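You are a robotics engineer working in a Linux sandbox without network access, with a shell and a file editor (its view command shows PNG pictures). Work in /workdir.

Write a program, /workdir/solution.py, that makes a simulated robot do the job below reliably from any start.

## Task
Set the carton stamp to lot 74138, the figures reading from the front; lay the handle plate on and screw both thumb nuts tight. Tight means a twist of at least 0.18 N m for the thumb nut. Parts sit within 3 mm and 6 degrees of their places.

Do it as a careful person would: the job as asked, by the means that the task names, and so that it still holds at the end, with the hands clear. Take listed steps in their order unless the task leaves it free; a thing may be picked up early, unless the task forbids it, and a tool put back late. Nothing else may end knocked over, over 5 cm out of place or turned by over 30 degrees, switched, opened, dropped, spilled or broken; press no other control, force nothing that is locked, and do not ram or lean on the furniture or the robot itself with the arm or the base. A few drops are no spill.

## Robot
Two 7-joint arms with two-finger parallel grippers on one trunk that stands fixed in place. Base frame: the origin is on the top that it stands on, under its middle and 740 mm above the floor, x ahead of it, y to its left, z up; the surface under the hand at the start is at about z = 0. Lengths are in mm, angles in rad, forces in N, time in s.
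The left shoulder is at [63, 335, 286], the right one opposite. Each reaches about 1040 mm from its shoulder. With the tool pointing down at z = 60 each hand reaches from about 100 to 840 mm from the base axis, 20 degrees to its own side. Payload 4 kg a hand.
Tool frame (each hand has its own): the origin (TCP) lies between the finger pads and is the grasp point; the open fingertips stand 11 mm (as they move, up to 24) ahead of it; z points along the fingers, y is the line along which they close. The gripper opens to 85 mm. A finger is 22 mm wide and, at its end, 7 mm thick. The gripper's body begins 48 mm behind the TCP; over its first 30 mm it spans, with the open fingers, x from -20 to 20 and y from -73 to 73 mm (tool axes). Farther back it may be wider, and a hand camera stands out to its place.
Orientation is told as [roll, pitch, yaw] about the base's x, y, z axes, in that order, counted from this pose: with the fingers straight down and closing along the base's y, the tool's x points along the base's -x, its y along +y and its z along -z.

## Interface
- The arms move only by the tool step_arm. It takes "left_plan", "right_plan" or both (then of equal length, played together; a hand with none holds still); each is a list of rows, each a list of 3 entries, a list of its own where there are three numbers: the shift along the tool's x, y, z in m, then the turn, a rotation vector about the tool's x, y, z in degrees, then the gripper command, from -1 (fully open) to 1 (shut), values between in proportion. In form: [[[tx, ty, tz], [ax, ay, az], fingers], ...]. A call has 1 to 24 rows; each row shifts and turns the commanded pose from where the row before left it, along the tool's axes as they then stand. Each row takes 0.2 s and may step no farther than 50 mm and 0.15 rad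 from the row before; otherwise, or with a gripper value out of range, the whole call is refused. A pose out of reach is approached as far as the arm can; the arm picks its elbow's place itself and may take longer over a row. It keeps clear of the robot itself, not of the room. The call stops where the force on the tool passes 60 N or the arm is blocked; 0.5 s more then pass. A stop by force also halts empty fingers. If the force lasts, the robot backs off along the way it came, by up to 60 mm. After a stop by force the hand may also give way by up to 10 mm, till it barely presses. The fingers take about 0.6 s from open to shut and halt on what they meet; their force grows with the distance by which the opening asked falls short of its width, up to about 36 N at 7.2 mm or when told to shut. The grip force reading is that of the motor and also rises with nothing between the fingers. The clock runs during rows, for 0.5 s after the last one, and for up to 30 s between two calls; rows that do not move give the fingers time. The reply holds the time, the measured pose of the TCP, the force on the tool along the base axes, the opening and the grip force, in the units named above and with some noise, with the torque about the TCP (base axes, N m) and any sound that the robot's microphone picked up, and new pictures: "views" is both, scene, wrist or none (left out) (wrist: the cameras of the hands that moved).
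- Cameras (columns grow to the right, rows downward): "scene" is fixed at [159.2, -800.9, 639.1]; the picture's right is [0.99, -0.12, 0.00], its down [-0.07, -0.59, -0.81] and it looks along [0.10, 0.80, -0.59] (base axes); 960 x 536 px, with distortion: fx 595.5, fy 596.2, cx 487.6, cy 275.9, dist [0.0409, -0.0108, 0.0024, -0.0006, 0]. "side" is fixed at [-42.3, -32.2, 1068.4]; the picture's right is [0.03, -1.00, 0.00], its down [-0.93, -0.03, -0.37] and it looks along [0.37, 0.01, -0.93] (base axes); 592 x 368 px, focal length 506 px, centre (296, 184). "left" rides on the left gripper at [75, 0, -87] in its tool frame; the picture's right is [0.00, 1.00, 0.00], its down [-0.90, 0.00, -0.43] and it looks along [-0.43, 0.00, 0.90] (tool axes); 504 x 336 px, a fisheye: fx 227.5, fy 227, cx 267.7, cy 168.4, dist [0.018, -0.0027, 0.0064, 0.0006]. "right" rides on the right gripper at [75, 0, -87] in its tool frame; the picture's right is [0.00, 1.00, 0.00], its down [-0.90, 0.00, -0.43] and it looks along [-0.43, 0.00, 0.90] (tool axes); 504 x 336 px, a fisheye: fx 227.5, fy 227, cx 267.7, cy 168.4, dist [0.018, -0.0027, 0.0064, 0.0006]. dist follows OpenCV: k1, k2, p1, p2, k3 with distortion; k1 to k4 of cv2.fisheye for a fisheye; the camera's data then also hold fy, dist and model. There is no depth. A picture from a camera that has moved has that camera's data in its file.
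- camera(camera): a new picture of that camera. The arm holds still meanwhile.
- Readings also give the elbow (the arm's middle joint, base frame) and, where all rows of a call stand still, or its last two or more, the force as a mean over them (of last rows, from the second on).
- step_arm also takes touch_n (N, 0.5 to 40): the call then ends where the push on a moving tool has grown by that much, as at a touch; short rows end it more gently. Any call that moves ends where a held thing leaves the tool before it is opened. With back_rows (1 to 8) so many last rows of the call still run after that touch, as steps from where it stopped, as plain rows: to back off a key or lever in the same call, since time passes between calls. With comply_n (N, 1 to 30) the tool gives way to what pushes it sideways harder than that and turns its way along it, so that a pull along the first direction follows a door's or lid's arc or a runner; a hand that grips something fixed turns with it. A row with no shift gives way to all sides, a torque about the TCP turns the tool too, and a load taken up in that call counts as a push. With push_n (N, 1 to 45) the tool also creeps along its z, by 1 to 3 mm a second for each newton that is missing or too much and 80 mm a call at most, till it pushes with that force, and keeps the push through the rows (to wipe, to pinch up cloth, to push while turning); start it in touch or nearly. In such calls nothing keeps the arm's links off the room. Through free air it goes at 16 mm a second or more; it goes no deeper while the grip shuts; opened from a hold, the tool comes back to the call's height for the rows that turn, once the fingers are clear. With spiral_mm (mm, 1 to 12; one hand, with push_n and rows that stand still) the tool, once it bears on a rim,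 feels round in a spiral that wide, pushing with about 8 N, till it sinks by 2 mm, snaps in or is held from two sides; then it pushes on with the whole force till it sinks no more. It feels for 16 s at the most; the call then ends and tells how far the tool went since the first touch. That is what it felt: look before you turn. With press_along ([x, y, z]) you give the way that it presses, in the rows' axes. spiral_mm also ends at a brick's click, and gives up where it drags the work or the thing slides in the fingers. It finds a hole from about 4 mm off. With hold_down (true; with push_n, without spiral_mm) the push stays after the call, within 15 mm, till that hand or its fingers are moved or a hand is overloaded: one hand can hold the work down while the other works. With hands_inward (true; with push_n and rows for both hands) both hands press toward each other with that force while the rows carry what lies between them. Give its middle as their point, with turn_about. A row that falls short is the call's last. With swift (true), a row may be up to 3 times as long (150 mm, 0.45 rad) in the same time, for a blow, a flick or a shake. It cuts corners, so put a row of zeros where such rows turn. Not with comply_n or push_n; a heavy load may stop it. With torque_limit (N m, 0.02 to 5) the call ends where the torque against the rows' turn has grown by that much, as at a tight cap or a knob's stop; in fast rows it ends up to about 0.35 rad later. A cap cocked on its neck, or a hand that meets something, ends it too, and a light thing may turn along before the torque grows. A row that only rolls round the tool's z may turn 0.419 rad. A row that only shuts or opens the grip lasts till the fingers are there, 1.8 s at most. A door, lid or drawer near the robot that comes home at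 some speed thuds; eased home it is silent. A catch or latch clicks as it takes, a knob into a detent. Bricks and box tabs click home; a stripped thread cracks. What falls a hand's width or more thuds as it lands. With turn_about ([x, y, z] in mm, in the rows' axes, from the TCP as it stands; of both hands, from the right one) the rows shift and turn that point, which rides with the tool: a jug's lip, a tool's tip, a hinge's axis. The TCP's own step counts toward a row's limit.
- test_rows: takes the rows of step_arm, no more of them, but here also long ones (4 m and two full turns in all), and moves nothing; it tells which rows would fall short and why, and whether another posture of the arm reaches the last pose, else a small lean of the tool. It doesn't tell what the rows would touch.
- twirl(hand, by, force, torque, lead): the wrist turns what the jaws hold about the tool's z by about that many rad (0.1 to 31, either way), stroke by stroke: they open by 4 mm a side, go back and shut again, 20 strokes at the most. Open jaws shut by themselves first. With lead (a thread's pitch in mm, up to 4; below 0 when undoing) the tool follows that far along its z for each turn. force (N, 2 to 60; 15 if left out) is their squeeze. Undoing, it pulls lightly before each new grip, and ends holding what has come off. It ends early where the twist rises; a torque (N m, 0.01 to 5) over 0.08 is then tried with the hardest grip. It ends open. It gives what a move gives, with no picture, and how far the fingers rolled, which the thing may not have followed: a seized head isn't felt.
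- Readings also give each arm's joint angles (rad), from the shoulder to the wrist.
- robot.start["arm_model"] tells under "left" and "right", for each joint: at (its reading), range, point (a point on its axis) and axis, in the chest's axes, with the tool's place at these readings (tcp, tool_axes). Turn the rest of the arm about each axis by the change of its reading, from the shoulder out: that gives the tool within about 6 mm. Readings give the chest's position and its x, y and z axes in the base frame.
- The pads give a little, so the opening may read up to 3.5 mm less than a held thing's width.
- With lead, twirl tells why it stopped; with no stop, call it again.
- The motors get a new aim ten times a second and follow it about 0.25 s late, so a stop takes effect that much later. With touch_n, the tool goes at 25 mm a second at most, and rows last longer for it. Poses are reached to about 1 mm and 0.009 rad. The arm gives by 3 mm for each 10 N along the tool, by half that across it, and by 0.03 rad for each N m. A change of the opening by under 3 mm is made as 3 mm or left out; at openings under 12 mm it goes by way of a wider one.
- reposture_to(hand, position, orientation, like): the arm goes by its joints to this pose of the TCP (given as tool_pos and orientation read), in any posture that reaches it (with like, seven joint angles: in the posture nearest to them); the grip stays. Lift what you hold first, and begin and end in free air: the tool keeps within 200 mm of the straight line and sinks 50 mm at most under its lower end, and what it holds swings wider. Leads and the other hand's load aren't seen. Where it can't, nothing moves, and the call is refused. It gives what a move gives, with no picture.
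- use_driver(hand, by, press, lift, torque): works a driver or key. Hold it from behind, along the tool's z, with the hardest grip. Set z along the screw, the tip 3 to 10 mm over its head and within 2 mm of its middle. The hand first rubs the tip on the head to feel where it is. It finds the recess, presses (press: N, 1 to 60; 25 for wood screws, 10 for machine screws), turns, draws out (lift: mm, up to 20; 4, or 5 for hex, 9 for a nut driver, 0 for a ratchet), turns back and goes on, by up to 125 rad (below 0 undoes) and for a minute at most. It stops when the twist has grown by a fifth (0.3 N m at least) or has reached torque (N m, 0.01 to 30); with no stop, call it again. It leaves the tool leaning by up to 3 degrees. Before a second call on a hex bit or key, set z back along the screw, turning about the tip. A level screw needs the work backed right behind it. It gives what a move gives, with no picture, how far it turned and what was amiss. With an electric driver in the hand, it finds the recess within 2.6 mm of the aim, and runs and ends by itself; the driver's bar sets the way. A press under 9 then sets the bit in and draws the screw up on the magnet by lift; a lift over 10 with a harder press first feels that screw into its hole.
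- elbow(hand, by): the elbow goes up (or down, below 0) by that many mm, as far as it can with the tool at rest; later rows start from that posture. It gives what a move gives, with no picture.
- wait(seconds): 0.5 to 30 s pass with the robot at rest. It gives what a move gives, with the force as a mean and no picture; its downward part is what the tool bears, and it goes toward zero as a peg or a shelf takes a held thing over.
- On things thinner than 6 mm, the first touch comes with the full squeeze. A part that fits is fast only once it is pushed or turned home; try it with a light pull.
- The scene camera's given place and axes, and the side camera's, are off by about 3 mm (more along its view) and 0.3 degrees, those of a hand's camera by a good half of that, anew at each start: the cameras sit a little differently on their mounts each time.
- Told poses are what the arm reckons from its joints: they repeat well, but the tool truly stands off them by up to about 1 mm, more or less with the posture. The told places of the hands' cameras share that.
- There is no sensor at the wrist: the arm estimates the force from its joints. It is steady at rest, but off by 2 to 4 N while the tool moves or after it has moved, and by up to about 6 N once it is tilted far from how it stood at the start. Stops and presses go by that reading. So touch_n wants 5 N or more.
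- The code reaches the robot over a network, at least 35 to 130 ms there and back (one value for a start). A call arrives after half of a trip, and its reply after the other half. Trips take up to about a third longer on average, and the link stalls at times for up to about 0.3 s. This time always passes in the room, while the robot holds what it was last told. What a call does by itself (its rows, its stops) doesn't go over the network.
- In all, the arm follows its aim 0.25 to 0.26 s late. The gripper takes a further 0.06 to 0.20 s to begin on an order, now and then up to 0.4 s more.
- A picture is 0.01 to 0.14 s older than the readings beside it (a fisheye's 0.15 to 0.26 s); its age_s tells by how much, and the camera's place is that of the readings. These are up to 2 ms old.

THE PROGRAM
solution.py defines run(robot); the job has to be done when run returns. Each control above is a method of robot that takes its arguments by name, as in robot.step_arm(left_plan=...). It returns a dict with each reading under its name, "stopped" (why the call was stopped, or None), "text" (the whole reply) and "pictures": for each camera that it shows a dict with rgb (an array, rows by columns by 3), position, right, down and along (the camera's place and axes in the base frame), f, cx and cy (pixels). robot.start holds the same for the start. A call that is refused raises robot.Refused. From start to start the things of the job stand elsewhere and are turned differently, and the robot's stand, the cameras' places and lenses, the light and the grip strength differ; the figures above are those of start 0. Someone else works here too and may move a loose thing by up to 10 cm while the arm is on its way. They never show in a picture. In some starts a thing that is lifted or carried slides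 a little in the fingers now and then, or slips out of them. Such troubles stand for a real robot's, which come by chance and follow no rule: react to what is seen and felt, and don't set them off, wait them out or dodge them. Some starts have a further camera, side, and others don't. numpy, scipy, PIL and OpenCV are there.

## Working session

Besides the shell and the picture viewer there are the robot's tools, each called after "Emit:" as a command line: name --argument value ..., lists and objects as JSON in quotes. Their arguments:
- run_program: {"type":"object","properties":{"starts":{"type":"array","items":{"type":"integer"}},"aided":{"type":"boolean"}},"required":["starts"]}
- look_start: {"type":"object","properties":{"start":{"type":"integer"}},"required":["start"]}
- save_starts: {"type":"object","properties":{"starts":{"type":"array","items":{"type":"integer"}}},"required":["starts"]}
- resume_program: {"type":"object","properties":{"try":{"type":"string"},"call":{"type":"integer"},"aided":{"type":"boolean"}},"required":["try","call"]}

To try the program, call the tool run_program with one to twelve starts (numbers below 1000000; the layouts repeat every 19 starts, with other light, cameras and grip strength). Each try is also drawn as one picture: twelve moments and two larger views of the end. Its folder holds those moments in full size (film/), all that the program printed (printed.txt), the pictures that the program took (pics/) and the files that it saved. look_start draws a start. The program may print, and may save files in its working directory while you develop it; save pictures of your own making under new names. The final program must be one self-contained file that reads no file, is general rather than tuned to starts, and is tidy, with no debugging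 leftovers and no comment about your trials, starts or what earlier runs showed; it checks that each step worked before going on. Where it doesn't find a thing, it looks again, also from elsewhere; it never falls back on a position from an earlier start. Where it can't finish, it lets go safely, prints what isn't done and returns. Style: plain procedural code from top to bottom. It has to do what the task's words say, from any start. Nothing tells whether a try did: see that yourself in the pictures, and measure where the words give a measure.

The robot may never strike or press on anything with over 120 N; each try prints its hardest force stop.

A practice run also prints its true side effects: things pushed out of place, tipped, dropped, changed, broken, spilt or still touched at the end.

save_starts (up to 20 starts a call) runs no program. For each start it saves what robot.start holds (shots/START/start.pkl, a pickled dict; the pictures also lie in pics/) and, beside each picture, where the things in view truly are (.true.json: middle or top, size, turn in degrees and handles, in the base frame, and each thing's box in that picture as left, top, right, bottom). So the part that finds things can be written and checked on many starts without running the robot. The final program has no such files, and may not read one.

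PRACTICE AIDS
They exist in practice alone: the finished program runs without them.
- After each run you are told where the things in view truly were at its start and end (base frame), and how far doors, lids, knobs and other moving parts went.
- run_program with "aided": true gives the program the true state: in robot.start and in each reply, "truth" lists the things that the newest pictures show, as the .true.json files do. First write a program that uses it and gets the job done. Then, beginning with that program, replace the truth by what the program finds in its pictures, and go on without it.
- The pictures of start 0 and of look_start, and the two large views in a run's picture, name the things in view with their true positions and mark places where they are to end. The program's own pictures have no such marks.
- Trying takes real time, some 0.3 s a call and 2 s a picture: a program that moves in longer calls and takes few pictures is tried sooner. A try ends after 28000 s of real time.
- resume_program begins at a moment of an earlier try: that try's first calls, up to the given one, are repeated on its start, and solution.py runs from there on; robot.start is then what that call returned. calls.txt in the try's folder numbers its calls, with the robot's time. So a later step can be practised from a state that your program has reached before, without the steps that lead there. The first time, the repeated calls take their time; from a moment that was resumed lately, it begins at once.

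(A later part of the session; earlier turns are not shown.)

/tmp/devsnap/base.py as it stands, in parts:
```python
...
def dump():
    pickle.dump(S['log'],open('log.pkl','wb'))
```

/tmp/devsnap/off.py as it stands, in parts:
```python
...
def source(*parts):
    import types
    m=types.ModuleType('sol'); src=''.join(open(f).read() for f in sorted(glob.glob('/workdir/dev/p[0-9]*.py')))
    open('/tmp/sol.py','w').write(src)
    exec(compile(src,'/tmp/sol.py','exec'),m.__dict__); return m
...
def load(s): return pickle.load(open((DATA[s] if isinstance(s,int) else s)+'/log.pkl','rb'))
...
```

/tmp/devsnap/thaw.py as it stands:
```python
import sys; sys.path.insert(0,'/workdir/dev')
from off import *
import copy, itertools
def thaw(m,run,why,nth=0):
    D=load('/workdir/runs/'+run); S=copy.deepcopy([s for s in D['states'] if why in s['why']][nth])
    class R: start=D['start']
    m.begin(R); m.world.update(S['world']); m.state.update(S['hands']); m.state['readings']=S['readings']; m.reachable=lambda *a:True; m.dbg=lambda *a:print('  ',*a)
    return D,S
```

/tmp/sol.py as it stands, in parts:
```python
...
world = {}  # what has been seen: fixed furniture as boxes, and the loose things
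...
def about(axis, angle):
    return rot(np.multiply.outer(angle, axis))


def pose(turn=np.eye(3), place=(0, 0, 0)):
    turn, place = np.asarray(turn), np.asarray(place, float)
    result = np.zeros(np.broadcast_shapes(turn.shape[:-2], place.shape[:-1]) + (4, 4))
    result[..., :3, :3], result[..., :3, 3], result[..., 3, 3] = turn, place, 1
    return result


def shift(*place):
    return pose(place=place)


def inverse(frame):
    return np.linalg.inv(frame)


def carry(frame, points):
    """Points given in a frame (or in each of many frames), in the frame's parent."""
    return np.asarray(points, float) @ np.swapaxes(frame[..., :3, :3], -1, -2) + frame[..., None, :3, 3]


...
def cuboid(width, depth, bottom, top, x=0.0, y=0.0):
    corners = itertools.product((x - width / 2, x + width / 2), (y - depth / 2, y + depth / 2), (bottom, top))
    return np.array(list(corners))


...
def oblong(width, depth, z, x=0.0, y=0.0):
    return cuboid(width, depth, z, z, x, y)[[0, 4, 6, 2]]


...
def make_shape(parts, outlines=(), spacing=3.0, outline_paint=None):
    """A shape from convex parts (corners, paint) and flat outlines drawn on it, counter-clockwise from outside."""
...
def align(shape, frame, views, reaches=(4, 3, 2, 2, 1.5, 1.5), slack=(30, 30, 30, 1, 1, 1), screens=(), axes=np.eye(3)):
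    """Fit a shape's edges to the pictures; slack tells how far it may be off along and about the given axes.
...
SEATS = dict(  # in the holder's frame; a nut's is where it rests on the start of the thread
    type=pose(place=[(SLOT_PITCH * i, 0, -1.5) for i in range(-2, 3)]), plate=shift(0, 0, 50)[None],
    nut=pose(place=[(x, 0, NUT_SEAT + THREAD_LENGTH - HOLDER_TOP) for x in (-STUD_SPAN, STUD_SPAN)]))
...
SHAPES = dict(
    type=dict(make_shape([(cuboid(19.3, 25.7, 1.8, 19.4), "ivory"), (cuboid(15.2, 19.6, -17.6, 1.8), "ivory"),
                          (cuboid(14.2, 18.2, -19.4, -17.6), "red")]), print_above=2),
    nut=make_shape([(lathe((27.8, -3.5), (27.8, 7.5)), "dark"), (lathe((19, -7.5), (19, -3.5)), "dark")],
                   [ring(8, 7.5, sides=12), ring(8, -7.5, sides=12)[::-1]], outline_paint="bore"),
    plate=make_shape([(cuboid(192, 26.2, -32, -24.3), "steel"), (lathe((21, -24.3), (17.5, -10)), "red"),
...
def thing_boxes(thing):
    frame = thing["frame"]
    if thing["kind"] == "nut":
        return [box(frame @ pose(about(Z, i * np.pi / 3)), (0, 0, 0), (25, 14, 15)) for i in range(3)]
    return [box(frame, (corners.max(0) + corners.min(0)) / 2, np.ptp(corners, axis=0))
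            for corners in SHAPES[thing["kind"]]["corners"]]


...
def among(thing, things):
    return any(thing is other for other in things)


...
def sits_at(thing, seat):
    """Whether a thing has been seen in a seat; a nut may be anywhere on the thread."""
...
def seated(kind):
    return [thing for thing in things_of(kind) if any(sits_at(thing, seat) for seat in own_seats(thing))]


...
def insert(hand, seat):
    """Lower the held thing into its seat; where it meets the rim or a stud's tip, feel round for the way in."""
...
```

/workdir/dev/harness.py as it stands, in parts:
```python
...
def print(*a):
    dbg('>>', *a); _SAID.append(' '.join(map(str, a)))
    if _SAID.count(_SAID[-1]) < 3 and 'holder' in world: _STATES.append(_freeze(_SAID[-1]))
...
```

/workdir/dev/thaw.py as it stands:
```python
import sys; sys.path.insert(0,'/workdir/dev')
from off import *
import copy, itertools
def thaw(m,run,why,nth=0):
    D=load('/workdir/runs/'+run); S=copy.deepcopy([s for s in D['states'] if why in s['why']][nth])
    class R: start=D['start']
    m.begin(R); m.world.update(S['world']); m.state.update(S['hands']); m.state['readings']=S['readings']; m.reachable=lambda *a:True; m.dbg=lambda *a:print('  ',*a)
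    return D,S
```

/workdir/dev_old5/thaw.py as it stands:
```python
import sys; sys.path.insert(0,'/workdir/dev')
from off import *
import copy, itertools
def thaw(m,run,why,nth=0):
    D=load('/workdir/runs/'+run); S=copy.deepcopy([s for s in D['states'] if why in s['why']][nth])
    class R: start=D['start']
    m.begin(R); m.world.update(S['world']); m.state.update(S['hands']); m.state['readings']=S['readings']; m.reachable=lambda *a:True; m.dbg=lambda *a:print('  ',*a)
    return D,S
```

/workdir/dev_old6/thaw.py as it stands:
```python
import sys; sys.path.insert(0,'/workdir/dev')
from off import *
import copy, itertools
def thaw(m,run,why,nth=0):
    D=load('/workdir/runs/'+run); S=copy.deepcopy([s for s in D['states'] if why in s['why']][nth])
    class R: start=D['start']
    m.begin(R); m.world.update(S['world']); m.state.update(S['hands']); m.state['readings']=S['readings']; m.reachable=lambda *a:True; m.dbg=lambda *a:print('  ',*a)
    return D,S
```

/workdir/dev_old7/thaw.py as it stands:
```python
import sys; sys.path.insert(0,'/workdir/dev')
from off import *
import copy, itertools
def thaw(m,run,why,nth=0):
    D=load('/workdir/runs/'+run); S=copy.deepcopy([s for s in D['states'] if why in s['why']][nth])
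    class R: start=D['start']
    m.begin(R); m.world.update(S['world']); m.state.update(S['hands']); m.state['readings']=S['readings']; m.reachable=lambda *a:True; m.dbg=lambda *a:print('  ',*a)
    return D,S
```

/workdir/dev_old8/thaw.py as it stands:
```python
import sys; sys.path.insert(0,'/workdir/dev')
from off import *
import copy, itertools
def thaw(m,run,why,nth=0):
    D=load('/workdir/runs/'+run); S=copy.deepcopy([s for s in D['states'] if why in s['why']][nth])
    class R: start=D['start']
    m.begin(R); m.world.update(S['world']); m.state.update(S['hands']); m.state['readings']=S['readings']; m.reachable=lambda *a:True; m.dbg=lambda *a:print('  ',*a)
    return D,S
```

```bash
cd /workdir; cat > /tmp/t31.py <<'E'
import sys,re; sys.path.insert(0,'/workdir/dev')
from thaw import *
m=source(); m.dbg=lambda *a:None
def old(view,held,start):
    screens=[p for t in m.world['things']+[held] for p in m.thing_boxes(t)]
    return m.align(m.SHAPES['holder'],start,[view],(4,3,2,1.5,1.5),(2,2,.1,1e-3,1e-3,.02),screens)
def grown(view,held,start):
    screens=[(f,h+2) for t in m.world['things']+[held] for f,h in m.thing_boxes(t)]
    return m.align(m.SHAPES['holder'],start,[view],(4,3,2,1.5,1.5),(2,2,.1,1e-3,1e-3,.02),screens)
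def withtypes(view,held,start,g=2,slack=2):
    types=m.seated('type')
    heads=[(m.carry(s,m.cuboid(19.3,25.7,1.8,19.4)),'ivory') for s in m.SEATS['type'] if any(m.sits_at(t,s) for t in types)]
    shape=dict(m.make_shape([(m.cuboid(192,36.2,-5,0),'steel')]+heads,[m.oblong(16.5,20.4,0,21*i) for i in range(-2,3)]),print_above=1)
    screens=[(f,h+g) for t in m.world['things']+[held] if not m.among(t,types) for f,h in m.thing_boxes(t)]
    return m.align(shape,start,[view],(4,3,2,1.5,1.5),(slack,slack,.1,1e-3,1e-3,.02),screens)
rows=[]
for f in sorted(glob.glob('/tmp/hv_*.pkl')):
    for e in pickle.load(open(f,'rb')):
        m.world.update(copy.deepcopy(e['world']))
        T=m.pose(m.about(m.Z,np.radians(e['H']['yaw'])),[*e['H']['centre'][:2],28]); T[:3,:3]=e['first'][:3,:3]
        m.world['holder']=T
        st=m.seated(e['kind']); 
        # drop the loose things near the hand: the held one stands in
        m.world['things']=[t for t in m.world['things'] if any(m.among(t,m.seated(k)) for k in m.SEATS)]
        held=dict(kind=e['kind'],frame=m.pose(T[:3,:3],e['pos']))
        r=[]
        for fn in (old,grown,withtypes):
            for d in (-1.5,0,1.5):
                F,q=fn(e['view'],held,T@m.shift(d,0,0)); r.append([*(m.inverse(T)@F)[:2,3],q])
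        r=np.array(r).reshape(3,3,3); rows.append((e['run'],e['call'],e['kind'],len(m.seated('type')),(m.inverse(T)@e['first'])[:2,3],r))
pickle.dump(rows,open('/tmp/t31.pkl','wb'))
for run,call,kind,n,first,r in rows: print(run,call,kind,n,first.round(1),'|',*[f"{a[:,0].round(1)} y{a[1,1]:.1f} q{a[1,2]:.2f} |" for a in r])
E
python /tmp/t31.py > /tmp/t31.txt; awk 'NR%2==0' /tmp/t31.txt | cut -c1-170
```

```text
017_start0 154 type 0 [-0.2  0.1] | [-0.4 -0.4 -0.4] y-0.5 q0.84 | [-0.4 -0.4 -0.4] y-0.5 q0.84 | [-0.4 -0.4 -0.4] y-0.5 q0.84 |
017_start0 186 type 1 [-0.2  0.1] | [-0.4 -0.4 -0.3] y-0.3 q0.79 | [-0.4 -0.4 -0.3] y-0.3 q0.79 | [-0.3 -0.3 -0.2] y-0.3 q0.75 |
017_start0 249 type 2 [0.9 1.1] | [0.2 0.3 0.3] y-0.3 q0.87 | [0.3 0.3 0.3] y-0.3 q0.88 | [0.2 0.3 0.3] y-0.3 q0.75 |
017_start0 369 type 3 [-0.1  1.1] | [-0.2 -0.2 -0.1] y-0.0 q0.87 | [-0.2 -0.2 -0.1] y-0.0 q0.87 | [-0.   0.1  0.2] y0.0 q0.73 |
017_start0 459 type 4 [-0.1  1.1] | [-0.4 -0.4  1.1] y0.1 q0.82 | [-0.4 -0.4  1. ] y0.1 q0.83 | [-0.2 -0.2  0.5] y0.1 q0.59 |
017_start0 491 plate 5 [-0.1  1.1] | [0.  0.2 0.3] y0.6 q0.59 | [-0.   0.2  0.4] y0.6 q0.59 | [-0.   0.2  0.5] y0.2 q0.44 |
017_start0 585 nut 5 [-0.2  0.1] | [-1.5  0.9  1.3] y0.5 q0.51 | [-1.5  0.9  1.3] y0.5 q0.51 | [-1.4  0.9  1.3] y0.3 q0.49 |
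017_start0 638 nut 5 [-0.1  1.1] | [-0.9  0.1  0.5] y-0.4 q0.50 | [-0.9  0.1  0.5] y-0.2 q0.48 | [-0.9  0.1  0.5] y-0.2 q0.48 |
017_start1 416 type 0 [ 0.4 -0.1] | [0.1 0.1 0.1] y0.5 q0.78 | [0.1 0.1 0.1] y0.5 q0.78 | [0.1 0.1 0.1] y0.5 q0.78 |
017_start1 448 type 1 [ 0.4 -0.1] | [-2.4  0.7  1.1] y1.0 q0.64 | [-0.6  0.4  1. ] y1.0 q0.65 | [0.2 0.3 0.5] y1.0 q0.65 |
017_start1 670 type 1 [ 0.4 -0.1] | [0.5 0.7 0.9] y0.1 q0.82 | [0.5 0.7 0.9] y0.1 q0.82 | [0.6 0.7 0.8] y0.1 q0.80 |
017_start1 739 type 2 [ 0.4 -0.1] | [0.1 0.2 0.2] y0.5 q0.88 | [0.1 0.2 0.2] y0.5 q0.88 | [0.1 0.1 0.1] y0.4 q0.77 |
017_start1 887 type 3 [ 0.4 -0.1] | [0.1 0.2 0.2] y0.5 q0.84 | [0.1 0.2 0.2] y0.5 q0.85 | [0.1 0.2 0.2] y0.5 q0.82 |
017_start1 1003 type 4 [ 0.4 -0.1] | [-1.2  0.   1.5] y0.1 q0.90 | [-1.5  0.   1.5] y0.1 q0.91 | [-0.1  0.1  0.5] y0.1 q0.63 |
017_start1 1093 plate 5 [ 0.4 -0.1] | [-0.3 -0.1  0.1] y-0.3 q0.65 | [-0.3 -0.1  0. ] y-0.3 q0.66 | [-0.2 -0.1  0. ] y-0.1 q0.52 |
017_start1 1129 nut 5 [ 0.4 -0.1] | [-0.4 -0.2  0.1] y0.0 q0.55 | [-0.5 -0.2  0.3] y0.0 q0.55 | [-0.9 -0.5  0.7] y0.1 q0.54 |
017_start1 1336 nut 5 [ 1.4 -0.1] | [0.1 0.5 0.8] y0.4 q0.59 | [-0.1  0.5  0.8] y0.4 q0.59 | [-0.4  0.2  0.7] y0.3 q0.49 |
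017_start12 131 type 0 [ 1.1 -0.8] | [0.3 0.4 0.4] y0.1 q0.85 | [0.3 0.4 0.4] y0.1 q0.85 | [0.3 0.4 0.4] y0.1 q0.85 |
017_start12 163 type 1 [ 1.1 -0.8] | [0.1 0.2 0.9] y0.9 q0.73 | [0.1 0.2 1.1] y0.9 q0.72 | [0.  0.2 0.3] y0.8 q0.71 |
017_start12 195 type 2 [ 1.1 -0.8] | [0.4 0.5 0.5] y0.4 q0.86 | [0.4 0.5 0.5] y0.4 q0.87 | [0.5 0.5 0.5] y0.4 q0.83 |
017_start12 324 type 3 [ 1.1 -0.8] | [-0.7 -0.5 -0.4] y-0.3 q0.77 | [-0.5 -0.3 -0.2] y-0.3 q0.77 | [-0.2 -0.2 -0.1] y-0.3 q0.74 |
017_start12 385 type 4 [ 1.1 -0.8] | [0.2 0.2 0.3] y0.6 q0.84 | [0.2 0.2 0.3] y0.6 q0.84 | [0.3 0.4 0.4] y0.5 q0.70 |
017_start12 446 plate 5 [ 1.1 -0.8] | [-0.8 -0.5 -0.4] y0.2 q0.66 | [-0.7 -0.5 -0.4] y0.2 q0.67 | [-0.6 -0.4  0.1] y0.5 q0.48 |
017_start12 508 nut 5 [ 1.1 -0.8] | [-0.6 -0.4 -0. ] y0.1 q0.53 | [-0.6 -0.4  0.2] y0.1 q0.52 | [-0.5 -0.1  0.2] y0.3 q0.49 |
017_start12 562 nut 5 [1.1 0.2] | [-1.5  0.   1.5] y0.6 q0.58 | [-1.5  0.   1.5] y0.6 q0.58 | [-1.6 -0.2  1.4] y0.9 q0.54 |
017_start15 133 type 0 [1.  1.4] | [0.  0.1 0.2] y-0.3 q0.81 | [0.1 0.2 0.2] y-0.3 q0.82 | [0.1 0.2 0.2] y-0.3 q0.82 |
017_start15 171 type 1 [1.  2.4] | [0.1 0.1 0.1] y-0.0 q0.83 | [0.1 0.1 0.1] y-0.0 q0.84 | [0.1 0.1 0.1] y-0.0 q0.84 |
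017_start15 203 type 2 [1.  2.4] | [-0.2 -0.1  0. ] y-0.1 q0.77 | [-0.1 -0.1 -0. ] y-0.1 q0.79 | [-0.1 -0.   0.3] y-0.2 q0.71 |
017_start15 235 type 3 [1.  2.4] | [-0.3 -0.2 -0.1] y-0.5 q0.88 | [-1.5 -0.3 -0.2] y-0.5 q0.89 | [-0.4 -0.3 -0.3] y-0.5 q0.75 |
017_start15 359 type 4 [1.  2.4] | [0.6 0.7 0.7] y0.2 q0.85 | [0.6 0.7 0.7] y0.2 q0.85 | [0.4 0.5 0.6] y0.3 q0.64 |
017_start15 391 plate 5 [1.  2.4] | [0.3 0.5 1. ] y0.2 q0.62 | [0.3 0.5 0.7] y0.2 q0.63 | [-0.1  0.3  0.6] y0.6 q0.46 |
017_start15 482 nut 5 [1.  2.4] | [-0.3  0.4  1. ] y-0.1 q0.55 | [-0.3  0.4  1. ] y-0.1 q0.54 | [-0.3  0.4  1. ] y-0.1 q0.54 |
017_start15 569 nut 5 [0.  2.4] | [-1.3 -0.3  0.5] y0.2 q0.53 | [-1.3 -0.3  0.5] y0.1 q0.52 | [-1.3 -0.3  0.5] y0.1 q0.52 |
017_start18 114 type 0 [ 0.2 -0.1] | [0.1 0.2 0.3] y-0.0 q0.76 | [0.1 0.2 0.3] y-0.0 q0.76 | [0.1 0.2 0.3] y-0.0 q0.76 |
017_start18 146 type 1 [ 1.2 -0.1] | [0.4 0.4 0.5] y-0.2 q0.87 | [0.4 0.4 0.5] y-0.2 q0.87 | [0.5 0.5 0.5] y-0.2 q0.83 |
017_start18 178 type 2 [ 1.2 -0.1] | [0.3 0.5 0.5] y-0.3 q0.86 | [-1.6  0.5  0.5] y-0.3 q0.86 | [0.4 0.6 0.6] y-0.3 q0.71 |
017_start18 310 type 3 [ 1.2 -0.1] | [0.3 0.5 1.1] y-0.2 q0.77 | [-0.4  0.5  1.1] y-0.2 q0.77 | [0.9 0.9 1. ] y-0.1 q0.68 |
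017_start18 455 type 4 [ 1.2 -0.1] | [0.1 0.1 0.2] y0.1 q0.86 | [0.1 0.1 0.2] y0.1 q0.86 | [0.1 0.1 0.2] y0.2 q0.63 |
017_start18 487 plate 5 [ 1.2 -0.1] | [-0.2  0.1  0.3] y-0.2 q0.60 | [0.  0.1 0.3] y-0.2 q0.61 | [-0.2 -0.   0.2] y0.0 q0.44 |
017_start18 553 nut 5 [ 1.2 -0.1] | [-1.1  0.5  1. ] y0.0 q0.06 | [-1.6  0.3  1.2] y-0.0 q0.02 | [-1.6  0.3  1.2] y-0.0 q0.02 |
017_start18 606 nut 5 [ 1.2 -0.1] | [-0.5  0.1  1.3] y-0.6 q0.52 | [-0.5  0.   1.3] y-0.5 q0.49 | [-0.5  0.   1.3] y-0.5 q0.49 |
017_start2 124 type 0 [0.7 0.1] | [-0.   0.1  0.1] y-0.1 q0.80 | [-0.   0.1  0.1] y-0.1 q0.80 | [-0.   0.1  0.1] y-0.1 q0.80 |
017_start2 156 type 1 [0.7 0.1] | [-0.1 -0.   0.1] y-0.3 q0.82 | [-0.1 -0.   0.1] y-0.3 q0.83 | [-0.   0.   0.1] y-0.3 q0.73 |
017_start2 188 type 2 [0.7 0.1] | [-0.3 -0.2 -0.2] y-0.1 q0.89 | [-0.2 -0.2 -0.2] y-0.1 q0.89 | [-0.3 -0.3 -0.2] y-0.1 q0.79 |
017_start2 318 type 3 [0.7 0.1] | [0.  0.1 0.1] y-0.7 q0.83 | [0.1 0.1 0.1] y-0.7 q0.83 | [-0.4 -0.2  0. ] y-0.7 q0.63 |
017_start2 412 type 4 [-0.3  1.1] | [-0.6 -0.5 -0.4] y0.9 q0.81 | [-0.6 -0.5 -0.4] y0.9 q0.81 | [-0.7 -0.6 -0.5] y0.9 q0.62 |
017_start2 493 plate 5 [-0.3  0.1] | [-0.1  0.1  0.2] y0.8 q0.64 | [-0.1  0.1  0.3] y0.8 q0.65 | [-0.1  0.1  0.3] y0.5 q0.48 |
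017_start2 554 nut 5 [-0.3  0.1] | [-1.2  0.2  0.7] y0.2 q0.58 | [-1.2  0.2  0.7] y0.1 q0.58 | [-1.2  0.2  0.7] y0.1 q0.58 |
017_start2 642 nut 5 [0.7 0.1] | [-1.7 -0.2  1.5] y-0.4 q0.72 | [-1.5 -0.   1.5] y0.5 q0.42 | [-1.5 -0.   1.5] y0.5 q0.42 |
018_start101 181 type 0 [0.  0.2] | [-0.1 -0.   0.2] y0.3 q0.79 | [-0.1 -0.   0.2] y0.3 q0.79 | [-0.1 -0.   0.2] y0.3 q0.79 |
018_start101 213 type 1 [0.  0.2] | [-0.3 -0.3 -0.2] y0.3 q0.84 | [-0.3 -0.3 -0.2] y0.3 q0.85 | [-0.1 -0.1 -0. ] y0.3 q0.73 |
018_start101 377 type 2 [0.  0.2] | [-0.  0.  0.] y0.3 q0.86 | [-0. -0. -0.] y0.3 q0.89 | [-0.  0.  0.] y0.3 q0.74 |
018_start101 439 type 3 [0.  0.2] | [0.1 0.2 0.3] y-0.4 q0.74 | [0.1 0.2 0.3] y-0.4 q0.73 | [0.3 0.4 0.7] y-0.5 q0.70 |
018_start101 539 type 4 [0.  0.2] | [-0.4  0.   0.4] y-0.1 q0.82 | [-0.4  0.   0.4] y-0.1 q0.82 | [0.1 0.1 0.2] y-0.1 q0.68 |
018_start101 665 plate 5 [1.  0.2] | [-0.   0.2  0.3] y-0.3 q0.62 | [0.  0.1 0.3] y-0.3 q0.62 | [-0.   0.1  0.2] y0.0 q0.48 |
018_start101 697 nut 5 [1.  0.2] | [-0.6 -0.4 -0.1] y0.1 q0.52 | [-0.6 -0.3  0.2] y0.1 q0.52 | [-0.5 -0.2  0.3] y0.1 q0.49 |
018_start101 750 nut 5 [0.  0.2] | [-1.1 -0.2  0.7] y0.2 q0.53 | [-1.1 -0.2  0.7] y0.1 q0.52 | [-1.1 -0.2  0.7] y0.1 q0.52 |
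018_start102 123 type 0 [ 0.2 -0.4] | [0.4 0.5 0.6] y-0.2 q0.76 | [0.5 0.6 0.7] y-0.2 q0.75 | [0.5 0.6 0.7] y-0.2 q0.75 |
018_start102 184 type 1 [ 0.2 -0.4] | [1.  1.  1.1] y0.3 q0.85 | [1.  1.  1.1] y0.3 q0.86 | [1.  1.1 1.1] y0.3 q0.75 |
018_start102 252 type 2 [0.2 0.6] | [-0.3 -0.   0. ] y-0.2 q0.82 | [-0.1 -0.   0.1] y-0.2 q0.85 | [-0.2 -0.1 -0. ] y-0.2 q0.69 |
018_start102 315 type 3 [ 1.2 -0.5] | [-1.4 -1.  -0.1] y-0.0 q0.81 | [-1.4 -1.  -0.1] y-0.0 q0.83 | [-1.1 -1.1 -1. ] y0.0 q0.69 |
018_start102 347 type 4 [ 1.2 -0.5] | [-2.7 -2.5  1.4] y0.4 q0.85 | [-1.5  0.   1.6] y0.4 q0.88 | [-1.1 -0.9 -0.1] y0.4 q0.54 |
018_start102 439 type 4 [ 1.2 -1.5] | [-0.4  0.6  1.1] y-0.6 q0.74 | [-0.4  0.6  1.2] y-0.6 q0.74 | [0.7 0.7 0.9] y-0.5 q0.66 |
018_start102 475 plate 5 [ 0.2 -1.4] | [-1.3 -0.8 -0.5] y-0.3 q0.71 | [-1.2 -0.8 -0.6] y-0.3 q0.74 | [-1.2 -1.  -0.6] y-0.5 q0.57 |
018_start102 511 nut 5 [ 0.2 -1.4] | [-0.5 -0.3 -0.1] y-0.6 q0.60 | [-0.5 -0.3  0.1] y-0.5 q0.59 | [-0.3 -0.   0.3] y-0.6 q0.55 |
018_start102 564 nut 5 [ 1.2 -0.5] | [-0.5  0.   1.3] y-0.6 q0.56 | [-0.5  0.   1.3] y-0.5 q0.55 | [-0.5  0.   1.3] y-0.5 q0.55 |
018_start103 90 type 0 [0.6 0.1] | [0.  0.  0.1] y-0.8 q0.88 | [-0.  0.  0.] y-0.8 q0.89 | [-0.  0.  0.] y-0.8 q0.89 |
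018_start103 122 type 1 [0.6 0.1] | [0.3 0.3 0.3] y-0.7 q0.84 | [0.1 0.2 0.3] y-0.7 q0.84 | [0.1 0.1 0.2] y-0.8 q0.83 |
018_start103 156 type 2 [1.6 0.1] | [0.7 0.8 0.9] y-0.6 q0.88 | [0.7 0.8 0.9] y-0.6 q0.89 | [0.7 0.8 0.8] y-0.5 q0.79 |
018_start103 188 type 3 [0.6 0.1] | [-0.7 -0.6 -0.6] y-0.5 q0.79 | [-0.7 -0.6 -0.6] y-0.5 q0.79 | [-0.7 -0.6 -0.5] y-0.5 q0.69 |
018_start103 279 type 4 [-0.4  1.1] | [-1.5 -0.   0. ] y-0.2 q0.88 | [-1.7 -0.   0. ] y-0.2 q0.89 | [-0.4 -0.  -0. ] y-0.2 q0.66 |
018_start103 341 plate 5 [-0.4  1.1] | [-1.  -0.8 -0.6] y-0.2 q0.65 | [-1.  -0.8 -0.7] y-0.2 q0.66 | [-1.  -0.8 -0.5] y-0.0 q0.52 |
018_start103 373 nut 5 [0.6 1.1] | [-0.9  0.2  0.8] y0.0 q0.06 | [-1.3  0.2  1.2] y0.0 q0.03 | [-1.3  0.2  1.2] y0.0 q0.03 |
018_start103 426 nut 5 [0.6 1.1] | [0.  0.4 0.6] y-0.2 q0.51 | [-0.2  0.3  0.6] y-0.2 q0.51 | [-0.1  0.2  0.4] y-0.2 q0.45 |
018_start104 93 type 0 [-0.  -0.5] | [0.5 0.6 0.6] y-0.1 q0.88 | [0.5 0.6 0.6] y-0.1 q0.89 | [0.5 0.6 0.6] y-0.1 q0.89 |
018_start104 126 type 1 [1.  0.5] | [-2.5  1.2  1.2] y0.4 q0.87 | [-2.5  1.2  1.2] y0.4 q0.87 | [-2.5  1.2  1.2] y0.4 q0.87 |
018_start104 159 type 2 [-1.  -0.5] | [0.  0.  0.1] y-0.3 q0.83 | [0.  0.  0.1] y-0.3 q0.84 | [0.  0.  0.1] y-0.3 q0.84 |
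018_start104 239 type 3 [-0.  -0.5] | [0.2 0.5 0.5] y-0.2 q0.83 | [0.2 0.5 0.5] y-0.2 q0.84 | [0.4 0.5 0.5] y-0.2 q0.81 |
018_start104 344 type 4 [-0.  -0.5] | [1.2 1.4 1.4] y-0.0 q0.68 | [1.2 1.4 1.4] y-0.0 q0.73 | [1.4 1.5 1.6] y-0.2 q0.52 |
018_start104 376 plate 5 [-0.  -0.5] | [0.9 1.  1.2] y-0.5 q0.58 | [0.9 1.  1.2] y-0.5 q0.59 | [0.5 1.1 1.2] y-0.3 q0.46 |
018_start104 412 nut 5 [-0.  -0.5] | [-1.2 -0.1  0.9] y-0.5 q0.68 | [-1.2 -0.1  0.9] y-0.5 q0.62 | [-1.2 -0.1  0.9] y-0.5 q0.62 |
018_start104 465 nut 5 [ 1.  -0.5] | [-1.5  0.   1.5] y-0.2 q0.58 | [-1.5  0.   1.5] y-0.2 q0.58 | [-1.3 -0.5  0.7] y-0.4 q0.52 |
018_start105 156 type 0 [0.7 0.3] | [-0.3 -0.3 -0.2] y0.5 q0.87 | [-0.3 -0.3 -0.2] y0.5 q0.87 | [-0.3 -0.3 -0.2] y0.5 q0.87 |
018_start105 193 type 1 [0.7 0.3] | [0.8 0.8 0.9] y-0.1 q0.85 | [0.8 0.8 0.9] y-0.1 q0.86 | [0.8 0.8 0.9] y-0.1 q0.86 |
018_start105 226 type 2 [1.7 1.3] | [0.7 0.7 0.8] y0.4 q0.73 | [0.7 0.7 0.9] y0.4 q0.73 | [0.7 0.7 0.8] y0.4 q0.73 |
018_start105 260 type 3 [-0.3  1.3] | [-0.9 -0.7 -0.6] y0.2 q0.75 | [-0.9 -0.7 -0.6] y0.2 q0.75 | [-0.7 -0.6 -0.5] y0.2 q0.61 |
018_start105 326 type 4 [0.7 0.3] | [-1.8 -0.2 -0.2] y-0.2 q0.81 | [-2.1 -0.2 -0.2] y-0.2 q0.81 | [-0.3 -0.3 -0.3] y-0.2 q0.69 |
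018_start105 4059 plate 5 [-0.3  0.3] | [-1.7 -1.6  0.3] y0.9 q0.65 | [-1.6 -1.4 -1.3] y0.9 q0.65 | [-1.5 -1.5 -1. ] y0.5 q0.47 |
018_start105 4126 nut 5 [0.7 0.3] | [-1.4  0.   1.5] y0.2 q0.57 | [-1.5  0.   1.5] y0.2 q0.57 | [-1.1  0.1  1.6] y0.5 q0.51 |
018_start105 4184 nut 5 [0.7 1.3] | [-0.1  0.2  0.5] y-0.2 q0.56 | [-0.1  0.2  0.5] y-0.2 q0.56 | [-0.   0.3  0.5] y-0.2 q0.48 |
018_start106 94 type 0 [-1.  -0.7] | [-0.7 -0.6 -0.4] y-0.2 q0.78 | [-0.7 -0.6 -0.5] y-0.1 q0.78 | [-0.7 -0.6 -0.5] y-0.1 q0.78 |
018_start106 126 type 1 [-1.  -0.7] | [-1.6 -1.5 -1. ] y-0.2 q0.82 | [-1.5 -1.  -0.1] y-0.2 q0.81 | [-0.7 -0.7 -0.6] y-0.2 q0.71 |
018_start106 163 type 2 [-1.  -0.7] | [-0.3 -0.2 -0.2] y0.2 q0.85 | [-0.3 -0.2 -0.2] y0.2 q0.85 | [-0.3 -0.2 -0.2] y0.2 q0.84 |
018_start106 195 type 3 [-1.  -0.7] | [-0.4 -0.3 -0.3] y0.6 q0.77 | [-0.4 -0.3 -0.3] y0.6 q0.77 | [-0.6 -0.4 -0.4] y0.6 q0.66 |
018_start106 256 type 4 [-1.  -0.7] | [0.  0.1 0.1] y-0.0 q0.84 | [0.  0.1 0.1] y-0.0 q0.84 | [-0.   0.1  0.1] y-0.1 q0.65 |
018_start106 317 plate 5 [-1.  -0.7] | [-1.5 -1.3 -1.1] y-0.1 q0.62 | [-1.5 -1.3 -1.1] y-0.1 q0.66 | [-1.4 -1.2 -0.8] y0.3 q0.47 |
018_start106 382 nut 5 [ 0.  -0.7] | [0.1 0.3 0.5] y0.3 q0.64 | [0.  0.3 0.6] y0.3 q0.64 | [0.1 0.4 0.6] y0.2 q0.53 |
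018_start106 435 nut 5 [ 0.  -0.7] | [-1.2 -0.3  1.6] y0.7 q0.49 | [-1.2 -0.3  1.6] y0.1 q0.54 | [-1.2 -0.3  1.6] y0.1 q0.54 |
021_start101 175 type 0 [0.  0.2] | [-0.5 -0.4 -0.4] y0.4 q0.80 | [-0.5 -0.4 -0.4] y0.4 q0.79 | [-0.5 -0.4 -0.4] y0.4 q0.79 |
021_start101 207 type 1 [0.  0.2] | [-0.6 -0.6 -0.5] y0.4 q0.87 | [-0.6 -0.6 -0.5] y0.4 q0.87 | [-0.5 -0.5 -0.5] y0.5 q0.75 |
021_start101 370 type 2 [1.  0.2] | [0.3 0.4 0.4] y-0.0 q0.87 | [0.3 0.3 0.4] y0.0 q0.89 | [0.2 0.3 0.3] y-0.0 q0.80 |
021_start101 506 type 3 [0.  0.2] | [0.6 0.7 0.7] y-0.2 q0.82 | [0.6 0.7 0.7] y-0.2 q0.82 | [0.7 0.7 0.7] y-0.2 q0.81 |
021_start101 686 type 4 [0.  0.2] | [-1.5  0.   1.8] y-0.1 q0.90 | [-1.5 -0.   1.5] y-0.1 q0.90 | [-0.2  0.4  0.6] y-0.1 q0.61 |
021_start101 856 type 2 [1.  1.2] | [0.1 0.2 1. ] y0.4 q0.72 | [0.  0.1 0.4] y0.4 q0.75 | [0.1 0.2 1.2] y0.4 q0.61 |
021_start101 867 type 2 [ 0.  -0.8] | [-0.6 -0.5  1.2] y-0.5 q0.71 | [-0.7 -0.6  1.2] y-0.4 q0.73 | [-0.6 -0.5  1.1] y-0.5 q0.60 |
021_start101 900 type 3 [0.  0.2] | [0.1 0.5 0.6] y0.5 q0.82 | [0.1 0.4 0.5] y0.5 q0.82 | [-0.5 -0.3 -0.2] y0.5 q0.66 |
021_start101 966 type 4 [1.  0.2] | [0.2 0.4 0.5] y0.2 q0.72 | [0.2 0.4 0.5] y0.2 q0.72 | [0.4 0.5 0.6] y0.2 q0.62 |
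021_start101 1062 plate 5 [0.  0.2] | [-0.5 -0.2  0.1] y1.1 q0.60 | [-0.3 -0.1  0.1] y1.1 q0.62 | [-0.2 -0.   0.1] y0.9 q0.46 |
021_start101 1097 nut 5 [ 0.  -0.8] | [-1.  -0.6  1.5] y-0.0 q0.06 | [-1.2 -0.4  1.5] y0.0 q0.02 | [-1.2 -0.4  1.5] y0.0 q0.02 |
021_start101 1154 nut 5 [-1.   0.2] | [-0.8 -0.6 -0. ] y-0.4 q0.65 | [-1.  -0.5  0.6] y-0.4 q0.64 | [-1.  -0.5  0.6] y-0.4 q0.64 |
021_start102 118 type 0 [-0.  -0.4] | [0.6 0.7 0.8] y-0.1 q0.76 | [0.7 0.8 0.9] y-0.1 q0.76 | [0.7 0.8 0.9] y-0.1 q0.76 |
021_start102 179 type 1 [-0.  -0.4] | [1. 1. 1.] y-0.6 q0.85 | [1. 1. 1.] y-0.6 q0.86 | [1. 1. 1.] y-0.6 q0.76 |
021_start102 246 type 2 [-0.  -0.4] | [-0.9 -0.8 -0.7] y-0.7 q0.79 | [-0.8 -0.7 -0.5] y-0.7 q0.79 | [-1.1 -1.  -1. ] y-0.7 q0.77 |
021_start102 309 type 3 [-0.   0.6] | [-0.7 -0.6 -0.4] y-0.2 q0.78 | [-0.4 -0.3 -0.2] y-0.2 q0.84 | [-0.1 -0.1 -0.1] y-0.2 q0.73 |
021_start102 401 type 4 [-0.   0.6] | [-0.6  0.5  1. ] y0.2 q0.76 | [-0.1  0.5  1. ] y0.2 q0.77 | [0.6 0.6 0.7] y0.2 q0.68 |
021_start102 438 plate 5 [-0.   0.6] | [-1.5 -0.9  0. ] y-0.3 q0.58 | [-1.3 -0.9 -0.7] y-0.3 q0.59 | [-1.1 -0.9 -0.7] y-0.1 q0.49 |
021_start102 474 nut 5 [-0.   0.6] | [-0.1  0.4  1.2] y0.4 q0.56 | [-0.1  0.4  1.6] y0.5 q0.57 | [-0.1  0.4  1.6] y0.5 q0.57 |
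021_start102 527 nut 5 [ 1.  -0.4] | [-0.3  0.1  1.3] y-0.2 q0.60 | [-0.3  0.1  1.3] y-0.2 q0.60 | [-0.3  0.   1.2] y-0.4 q0.53 |
021_start103 90 type 0 [0.5 0. ] | [-0.  0.  0.] y-0.5 q0.89 | [-0.1 -0.   0. ] y-0.5 q0.89 | [-0.1 -0.   0. ] y-0.5 q0.89 |
021_start103 122 type 1 [0.5 0. ] | [0.5 0.5 0.6] y-0.4 q0.85 | [0.5 0.5 0.6] y-0.4 q0.85 | [0.6 0.6 0.6] y-0.4 q0.83 |
021_start103 154 type 2 [0.5 0. ] | [0.4 0.5 0.5] y-0.4 q0.89 | [0.4 0.5 0.5] y-0.4 q0.89 | [0.3 0.4 0.4] y-0.3 q0.79 |
021_start103 186 type 3 [0.5 0. ] | [-0.2 -0.1  0.1] y-0.7 q0.79 | [-0.2 -0.1  0.1] y-0.7 q0.78 | [-0.1  0.   0.2] y-0.8 q0.66 |
021_start103 324 type 4 [0.5 0. ] | [-0.1 -0.1 -0. ] y-0.1 q0.88 | [-0.1 -0.1 -0. ] y-0.1 q0.89 | [0.  0.1 0.1] y-0.2 q0.63 |
021_start103 414 plate 5 [1.5 0. ] | [-0.2  0.1  0.2] y-0.2 q0.60 | [-0.   0.1  0.3] y-0.2 q0.63 | [0.1 0.2 0.3] y-0.2 q0.50 |
021_start103 446 nut 5 [1.5 0. ] | [-0.6  0.4  1.2] y0.2 q0.67 | [-1.1  0.4  1.3] y0.2 q0.67 | [-0.4  0.8  1.1] y-0.1 q0.52 |
021_start103 507 nut 5 [0.5 0. ] | [-0.9 -0.1  1. ] y0.1 q0.59 | [-1.  -0.   1.1] y0.1 q0.59 | [-1.3 -0.1  0.5] y-0.2 q0.47 |
021_start104 95 type 0 [-0.1 -0.5] | [0.7 0.7 0.7] y0.2 q0.87 | [0.7 0.7 0.7] y0.2 q0.87 | [0.7 0.7 0.7] y0.2 q0.87 |
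021_start104 127 type 1 [-0.1 -0.5] | [0.7 1.  1. ] y0.5 q0.85 | [0.7 1.  1. ] y0.5 q0.85 | [0.7 1.  1. ] y0.5 q0.85 |
021_start104 159 type 2 [-0.1 -0.5] | [0.8 0.8 0.8] y0.4 q0.85 | [0.8 0.8 0.8] y0.4 q0.85 | [0.8 0.8 0.8] y0.4 q0.85 |
021_start104 233 type 3 [-0.1 -0.5] | [-1.1 -1.1 -1. ] y0.2 q0.88 | [-1.1 -1.1 -1. ] y0.2 q0.90 | [-1.1 -1.  -1. ] y0.2 q0.62 |
021_start104 314 type 4 [-0.1 -0.5] | [-1.6  0.   1.5] y0.4 q0.90 | [-1.5  0.   1.5] y0.4 q0.90 | [-0.7 -0.5 -0.3] y0.4 q0.59 |
021_start104 351 plate 5 [ 0.9 -0.5] | [0.7 1.2 1.3] y-0.4 q0.58 | [1.  1.1 1.3] y-0.4 q0.59 | [0.  1.2 1.3] y-0.0 q0.45 |
021_start104 387 nut 5 [ 0.9 -0.5] | [-1.   0.3  0.9] y0.1 q0.79 | [-1.5  0.   1.5] y0.3 q0.83 | [-1.5  0.   1.5] y0.3 q0.83 |
021_start104 440 nut 5 [ 0.9 -0.5] | [-1.5  0.   1.5] y0.0 q0.61 | [-1.5  0.   1.5] y0.0 q0.60 | [-1.7 -0.5  0.6] y-0.1 q0.54 |
021_start105 180 type 0 [ 0.5 -0.1] | [0.  0.1 0.2] y0.1 q0.84 | [0.  0.1 0.2] y0.1 q0.84 | [0.  0.1 0.2] y0.1 q0.84 |
021_start105 213 type 1 [-0.5 -0.1] | [-0.2 -0.2  0. ] y-0.1 q0.81 | [-0.2 -0.2  0. ] y-0.1 q0.81 | [-0.2 -0.2  0. ] y-0.1 q0.81 |
021_start105 247 type 2 [-0.5 -0.1] | [-0.8 -0.6 -0.5] y-0.0 q0.74 | [-0.8 -0.6 -0.5] y-0.0 q0.75 | [-0.8 -0.7 -0.6] y-0.1 q0.64 |
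021_start105 313 type 3 [-0.5 -0.1] | [-1.1 -1.1 -1. ] y0.3 q0.83 | [-1.2 -1.1 -1. ] y0.3 q0.83 | [-1. -1. -1.] y0.3 q0.71 |
021_start105 346 type 4 [-0.5 -1.1] | [-0.6 -0.6 -0.6] y-0.2 q0.85 | [-0.6 -0.5 -0.6] y-0.2 q0.86 | [-0.9 -0.9 -0.7] y-0.2 q0.68 |
021_start105 379 plate 5 [-0.5 -1.1] | [-1.2 -1.   0.1] y-0.1 q0.63 | [-1.2 -1.1 -0.9] y-0.1 q0.64 | [-1.1 -1.  -0.8] y0.2 q0.48 |
021_start105 441 nut 5 [ 0.5 -1.1] | [-0.8  0.1  0.8] y0.1 q0.79 | [-1.5  0.   1.5] y-0.0 q0.82 | [-1.5  0.   1.5] y-0.0 q0.82 |
021_start105 498 nut 5 [-0.5 -0.1] | [-1.  -0.3 -0.1] y-0.3 q0.57 | [-1.  -0.3 -0.1] y-0.3 q0.56 | [-1.1 -0.3 -0.1] y-0.3 q0.55 |
021_start106 95 type 0 [-0.6 -0.7] | [-0.8 -0.7 -0.6] y-0.3 q0.78 | [-0.9 -0.7 -0.6] y-0.3 q0.77 | [-0.9 -0.7 -0.6] y-0.3 q0.77 |
021_start106 127 type 1 [-0.6 -0.7] | [-1.  -0.8 -0.5] y0.0 q0.80 | [-0.8 -0.5  0.3] y0.0 q0.80 | [-0.6 -0.5 -0.4] y0.1 q0.69 |
021_start106 164 type 2 [-0.6 -0.7] | [-0.1  0.1  0.2] y1.0 q0.78 | [-0.1  0.1  0.2] y1.0 q0.78 | [-0.2 -0.1  0.1] y1.0 q0.67 |
021_start106 196 type 3 [-1.6 -0.7] | [-1.  -0.4 -0.3] y0.9 q0.84 | [-1.  -0.4 -0.3] y0.9 q0.84 | [-0.4 -0.3 -0.3] y0.9 q0.69 |
021_start106 258 type 4 [-1.6  0.3] | [-1.7 -0.1 -0. ] y0.4 q0.85 | [-1.7 -0.1 -0. ] y0.4 q0.86 | [-1.6 -0.1 -0. ] y0.4 q0.63 |
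021_start106 319 plate 5 [-1.6  0.3] | [-1.2 -1.1 -0.3] y0.2 q0.60 | [-1.2 -1.1 -1. ] y0.2 q0.63 | [-1.2 -1.1 -0.8] y0.6 q0.48 |
021_start106 355 nut 5 [-0.6  0.3] | [0.1 0.4 0.6] y0.0 q0.57 | [0.1 0.5 0.7] y-0.0 q0.56 | [0.4 0.6 0.8] y0.2 q0.55 |
021_start106 437 nut 5 [-0.6 -0.7] | [-1.2  0.1  1.5] y-0.4 q0.58 | [-1.3  0.1  1.6] y-0.2 q0.56 | [-1.3  0.1  1.6] y-0.2 q0.56 |
```

```bash
cd /workdir; sed -e 's/for fn in (old,grown,withtypes):/for fn in (old,lambda *a:withtypes(*a,g=0),lambda *a:withtypes(*a,g=1),lambda *a:withtypes(*a,g=2)):/; s/reshape(3,3,3)/reshape(4,3,3)/; s/^for run,call,kind,n,first,r in rows.*//' /tmp/t31.py > /tmp/t32.py; cat >> /tmp/t32.py <<'E'
for kind in ('type','plate','nut'):
    R=np.array([r for _,_,k,n,_,r in rows if k==kind])
    for j in range(4):
        a=R[:,j]; sp=np.ptp(a[:,:,0],axis=1)
        print(kind,j,'spread mean %.2f p95 %.2f max %.2f'%(sp.mean(),np.percentile(sp,95),sp.max()),'|err| mean %.2f max %.2f'%(np.abs(a[:,:,0]).mean(),np.abs(a[:,:,0]).max()),'mid max %.2f'%np.abs(a[:,1,0]).max(),'q min',np.sort(a[:,:,2].min(1))[:4])
E
python /tmp/t32.py; for r in runs/017* runs/018* runs/021*; do grep -E "DEPTH|spiral" $r/debug.txt | awk '/spiral/{print "S"} /DEPTH/{print $2}' | tr '\n' ' ' ; echo; done
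```

```text
type 0 spread mean 0.57 p95 2.34 max 4.24 |err| mean 0.53 max 3.01 mid max 2.53 q min [0.54 0.59 0.59 0.61]
type 1 spread mean 0.30 p95 1.33 max 4.24 |err| mean 0.46 max 3.01 mid max 1.67 q min [0.49 0.5  0.51 0.51]
type 2 spread mean 0.28 p95 1.30 max 4.23 |err| mean 0.46 max 3.00 mid max 1.67 q min [0.48 0.5  0.51 0.52]
type 3 spread mean 0.29 p95 1.30 max 4.23 |err| mean 0.46 max 3.00 mid max 1.67 q min [0.48 0.5  0.5  0.51]
plate 0 spread mean 0.65 p95 1.65 max 3.03 |err| mean 0.61 max 1.68 mid max 1.56 q min [0.47 0.5  0.5  0.53]
plate 1 spread mean 0.52 p95 1.03 max 1.66 |err| mean 0.57 max 1.59 mid max 1.49 q min [0.37 0.38 0.39 0.4 ]
plate 2 spread mean 0.51 p95 0.99 max 1.49 |err| mean 0.57 max 1.58 mid max 1.49 q min [0.37 0.38 0.39 0.4 ]
plate 3 spread mean 0.49 p95 0.85 max 1.32 |err| mean 0.57 max 1.54 mid max 1.45 q min [0.38 0.38 0.39 0.41]
nut 0 spread mean 1.70 p95 3.00 max 3.22 |err| mean 0.66 max 1.97 mid max 0.93 q min [0.   0.   0.   0.01]
nut 1 spread mean 1.59 p95 2.77 max 3.18 |err| mean 0.63 max 2.12 mid max 0.95 q min [0.   0.   0.01 0.02]
nut 2 spread mean 1.68 p95 2.81 max 3.20 |err| mean 0.66 max 2.22 mid max 0.94 q min [0.   0.   0.   0.01]
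nut 3 spread mean 1.81 p95 3.00 max 3.00 |err| mean 0.69 max 2.16 mid max 0.92 q min [0. 0. 0. 0.]
type type type S type type S type type type type type plate plate nut nut nut nut 
type type type S type type type type type type type plate plate nut nut nut S nut 
type type type type type S type type type type type plate plate nut S nut nut S nut 
type S type type type type type type type type type plate plate nut nut nut S nut 
type type type type type type type type type type plate plate nut nut nut nut 
type type type type type type type S type type type plate plate nut nut nut S nut 
type type type type type S type type type type S type plate plate nut nut nut S nut 
type type type S type type S type type type type type type type plate plate nut nut nut nut 
type type type S type type type type S type type S type plate plate nut nut nut nut 
type S type type S type type type type type type type plate plate nut nut nut S nut 
type type type S type type S type type type type S type plate plate nut nut nut nut 
type type type type type type type type type type plate plate nut nut nut nut 
type type type type type type type type type S type type S type type S type type type type type plate plate nut nut nut nut 
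type type type type type type type type type S type plate plate nut nut nut nut 
type type type type type type type type type type plate plate nut nut nut S nut 
type type type type type type type type type type plate plate nut nut nut nut 
type S type type type type type type S type type type plate plate nut nut nut nut 
type type type type type type type S type type type plate plate nut nut nut nut 
```

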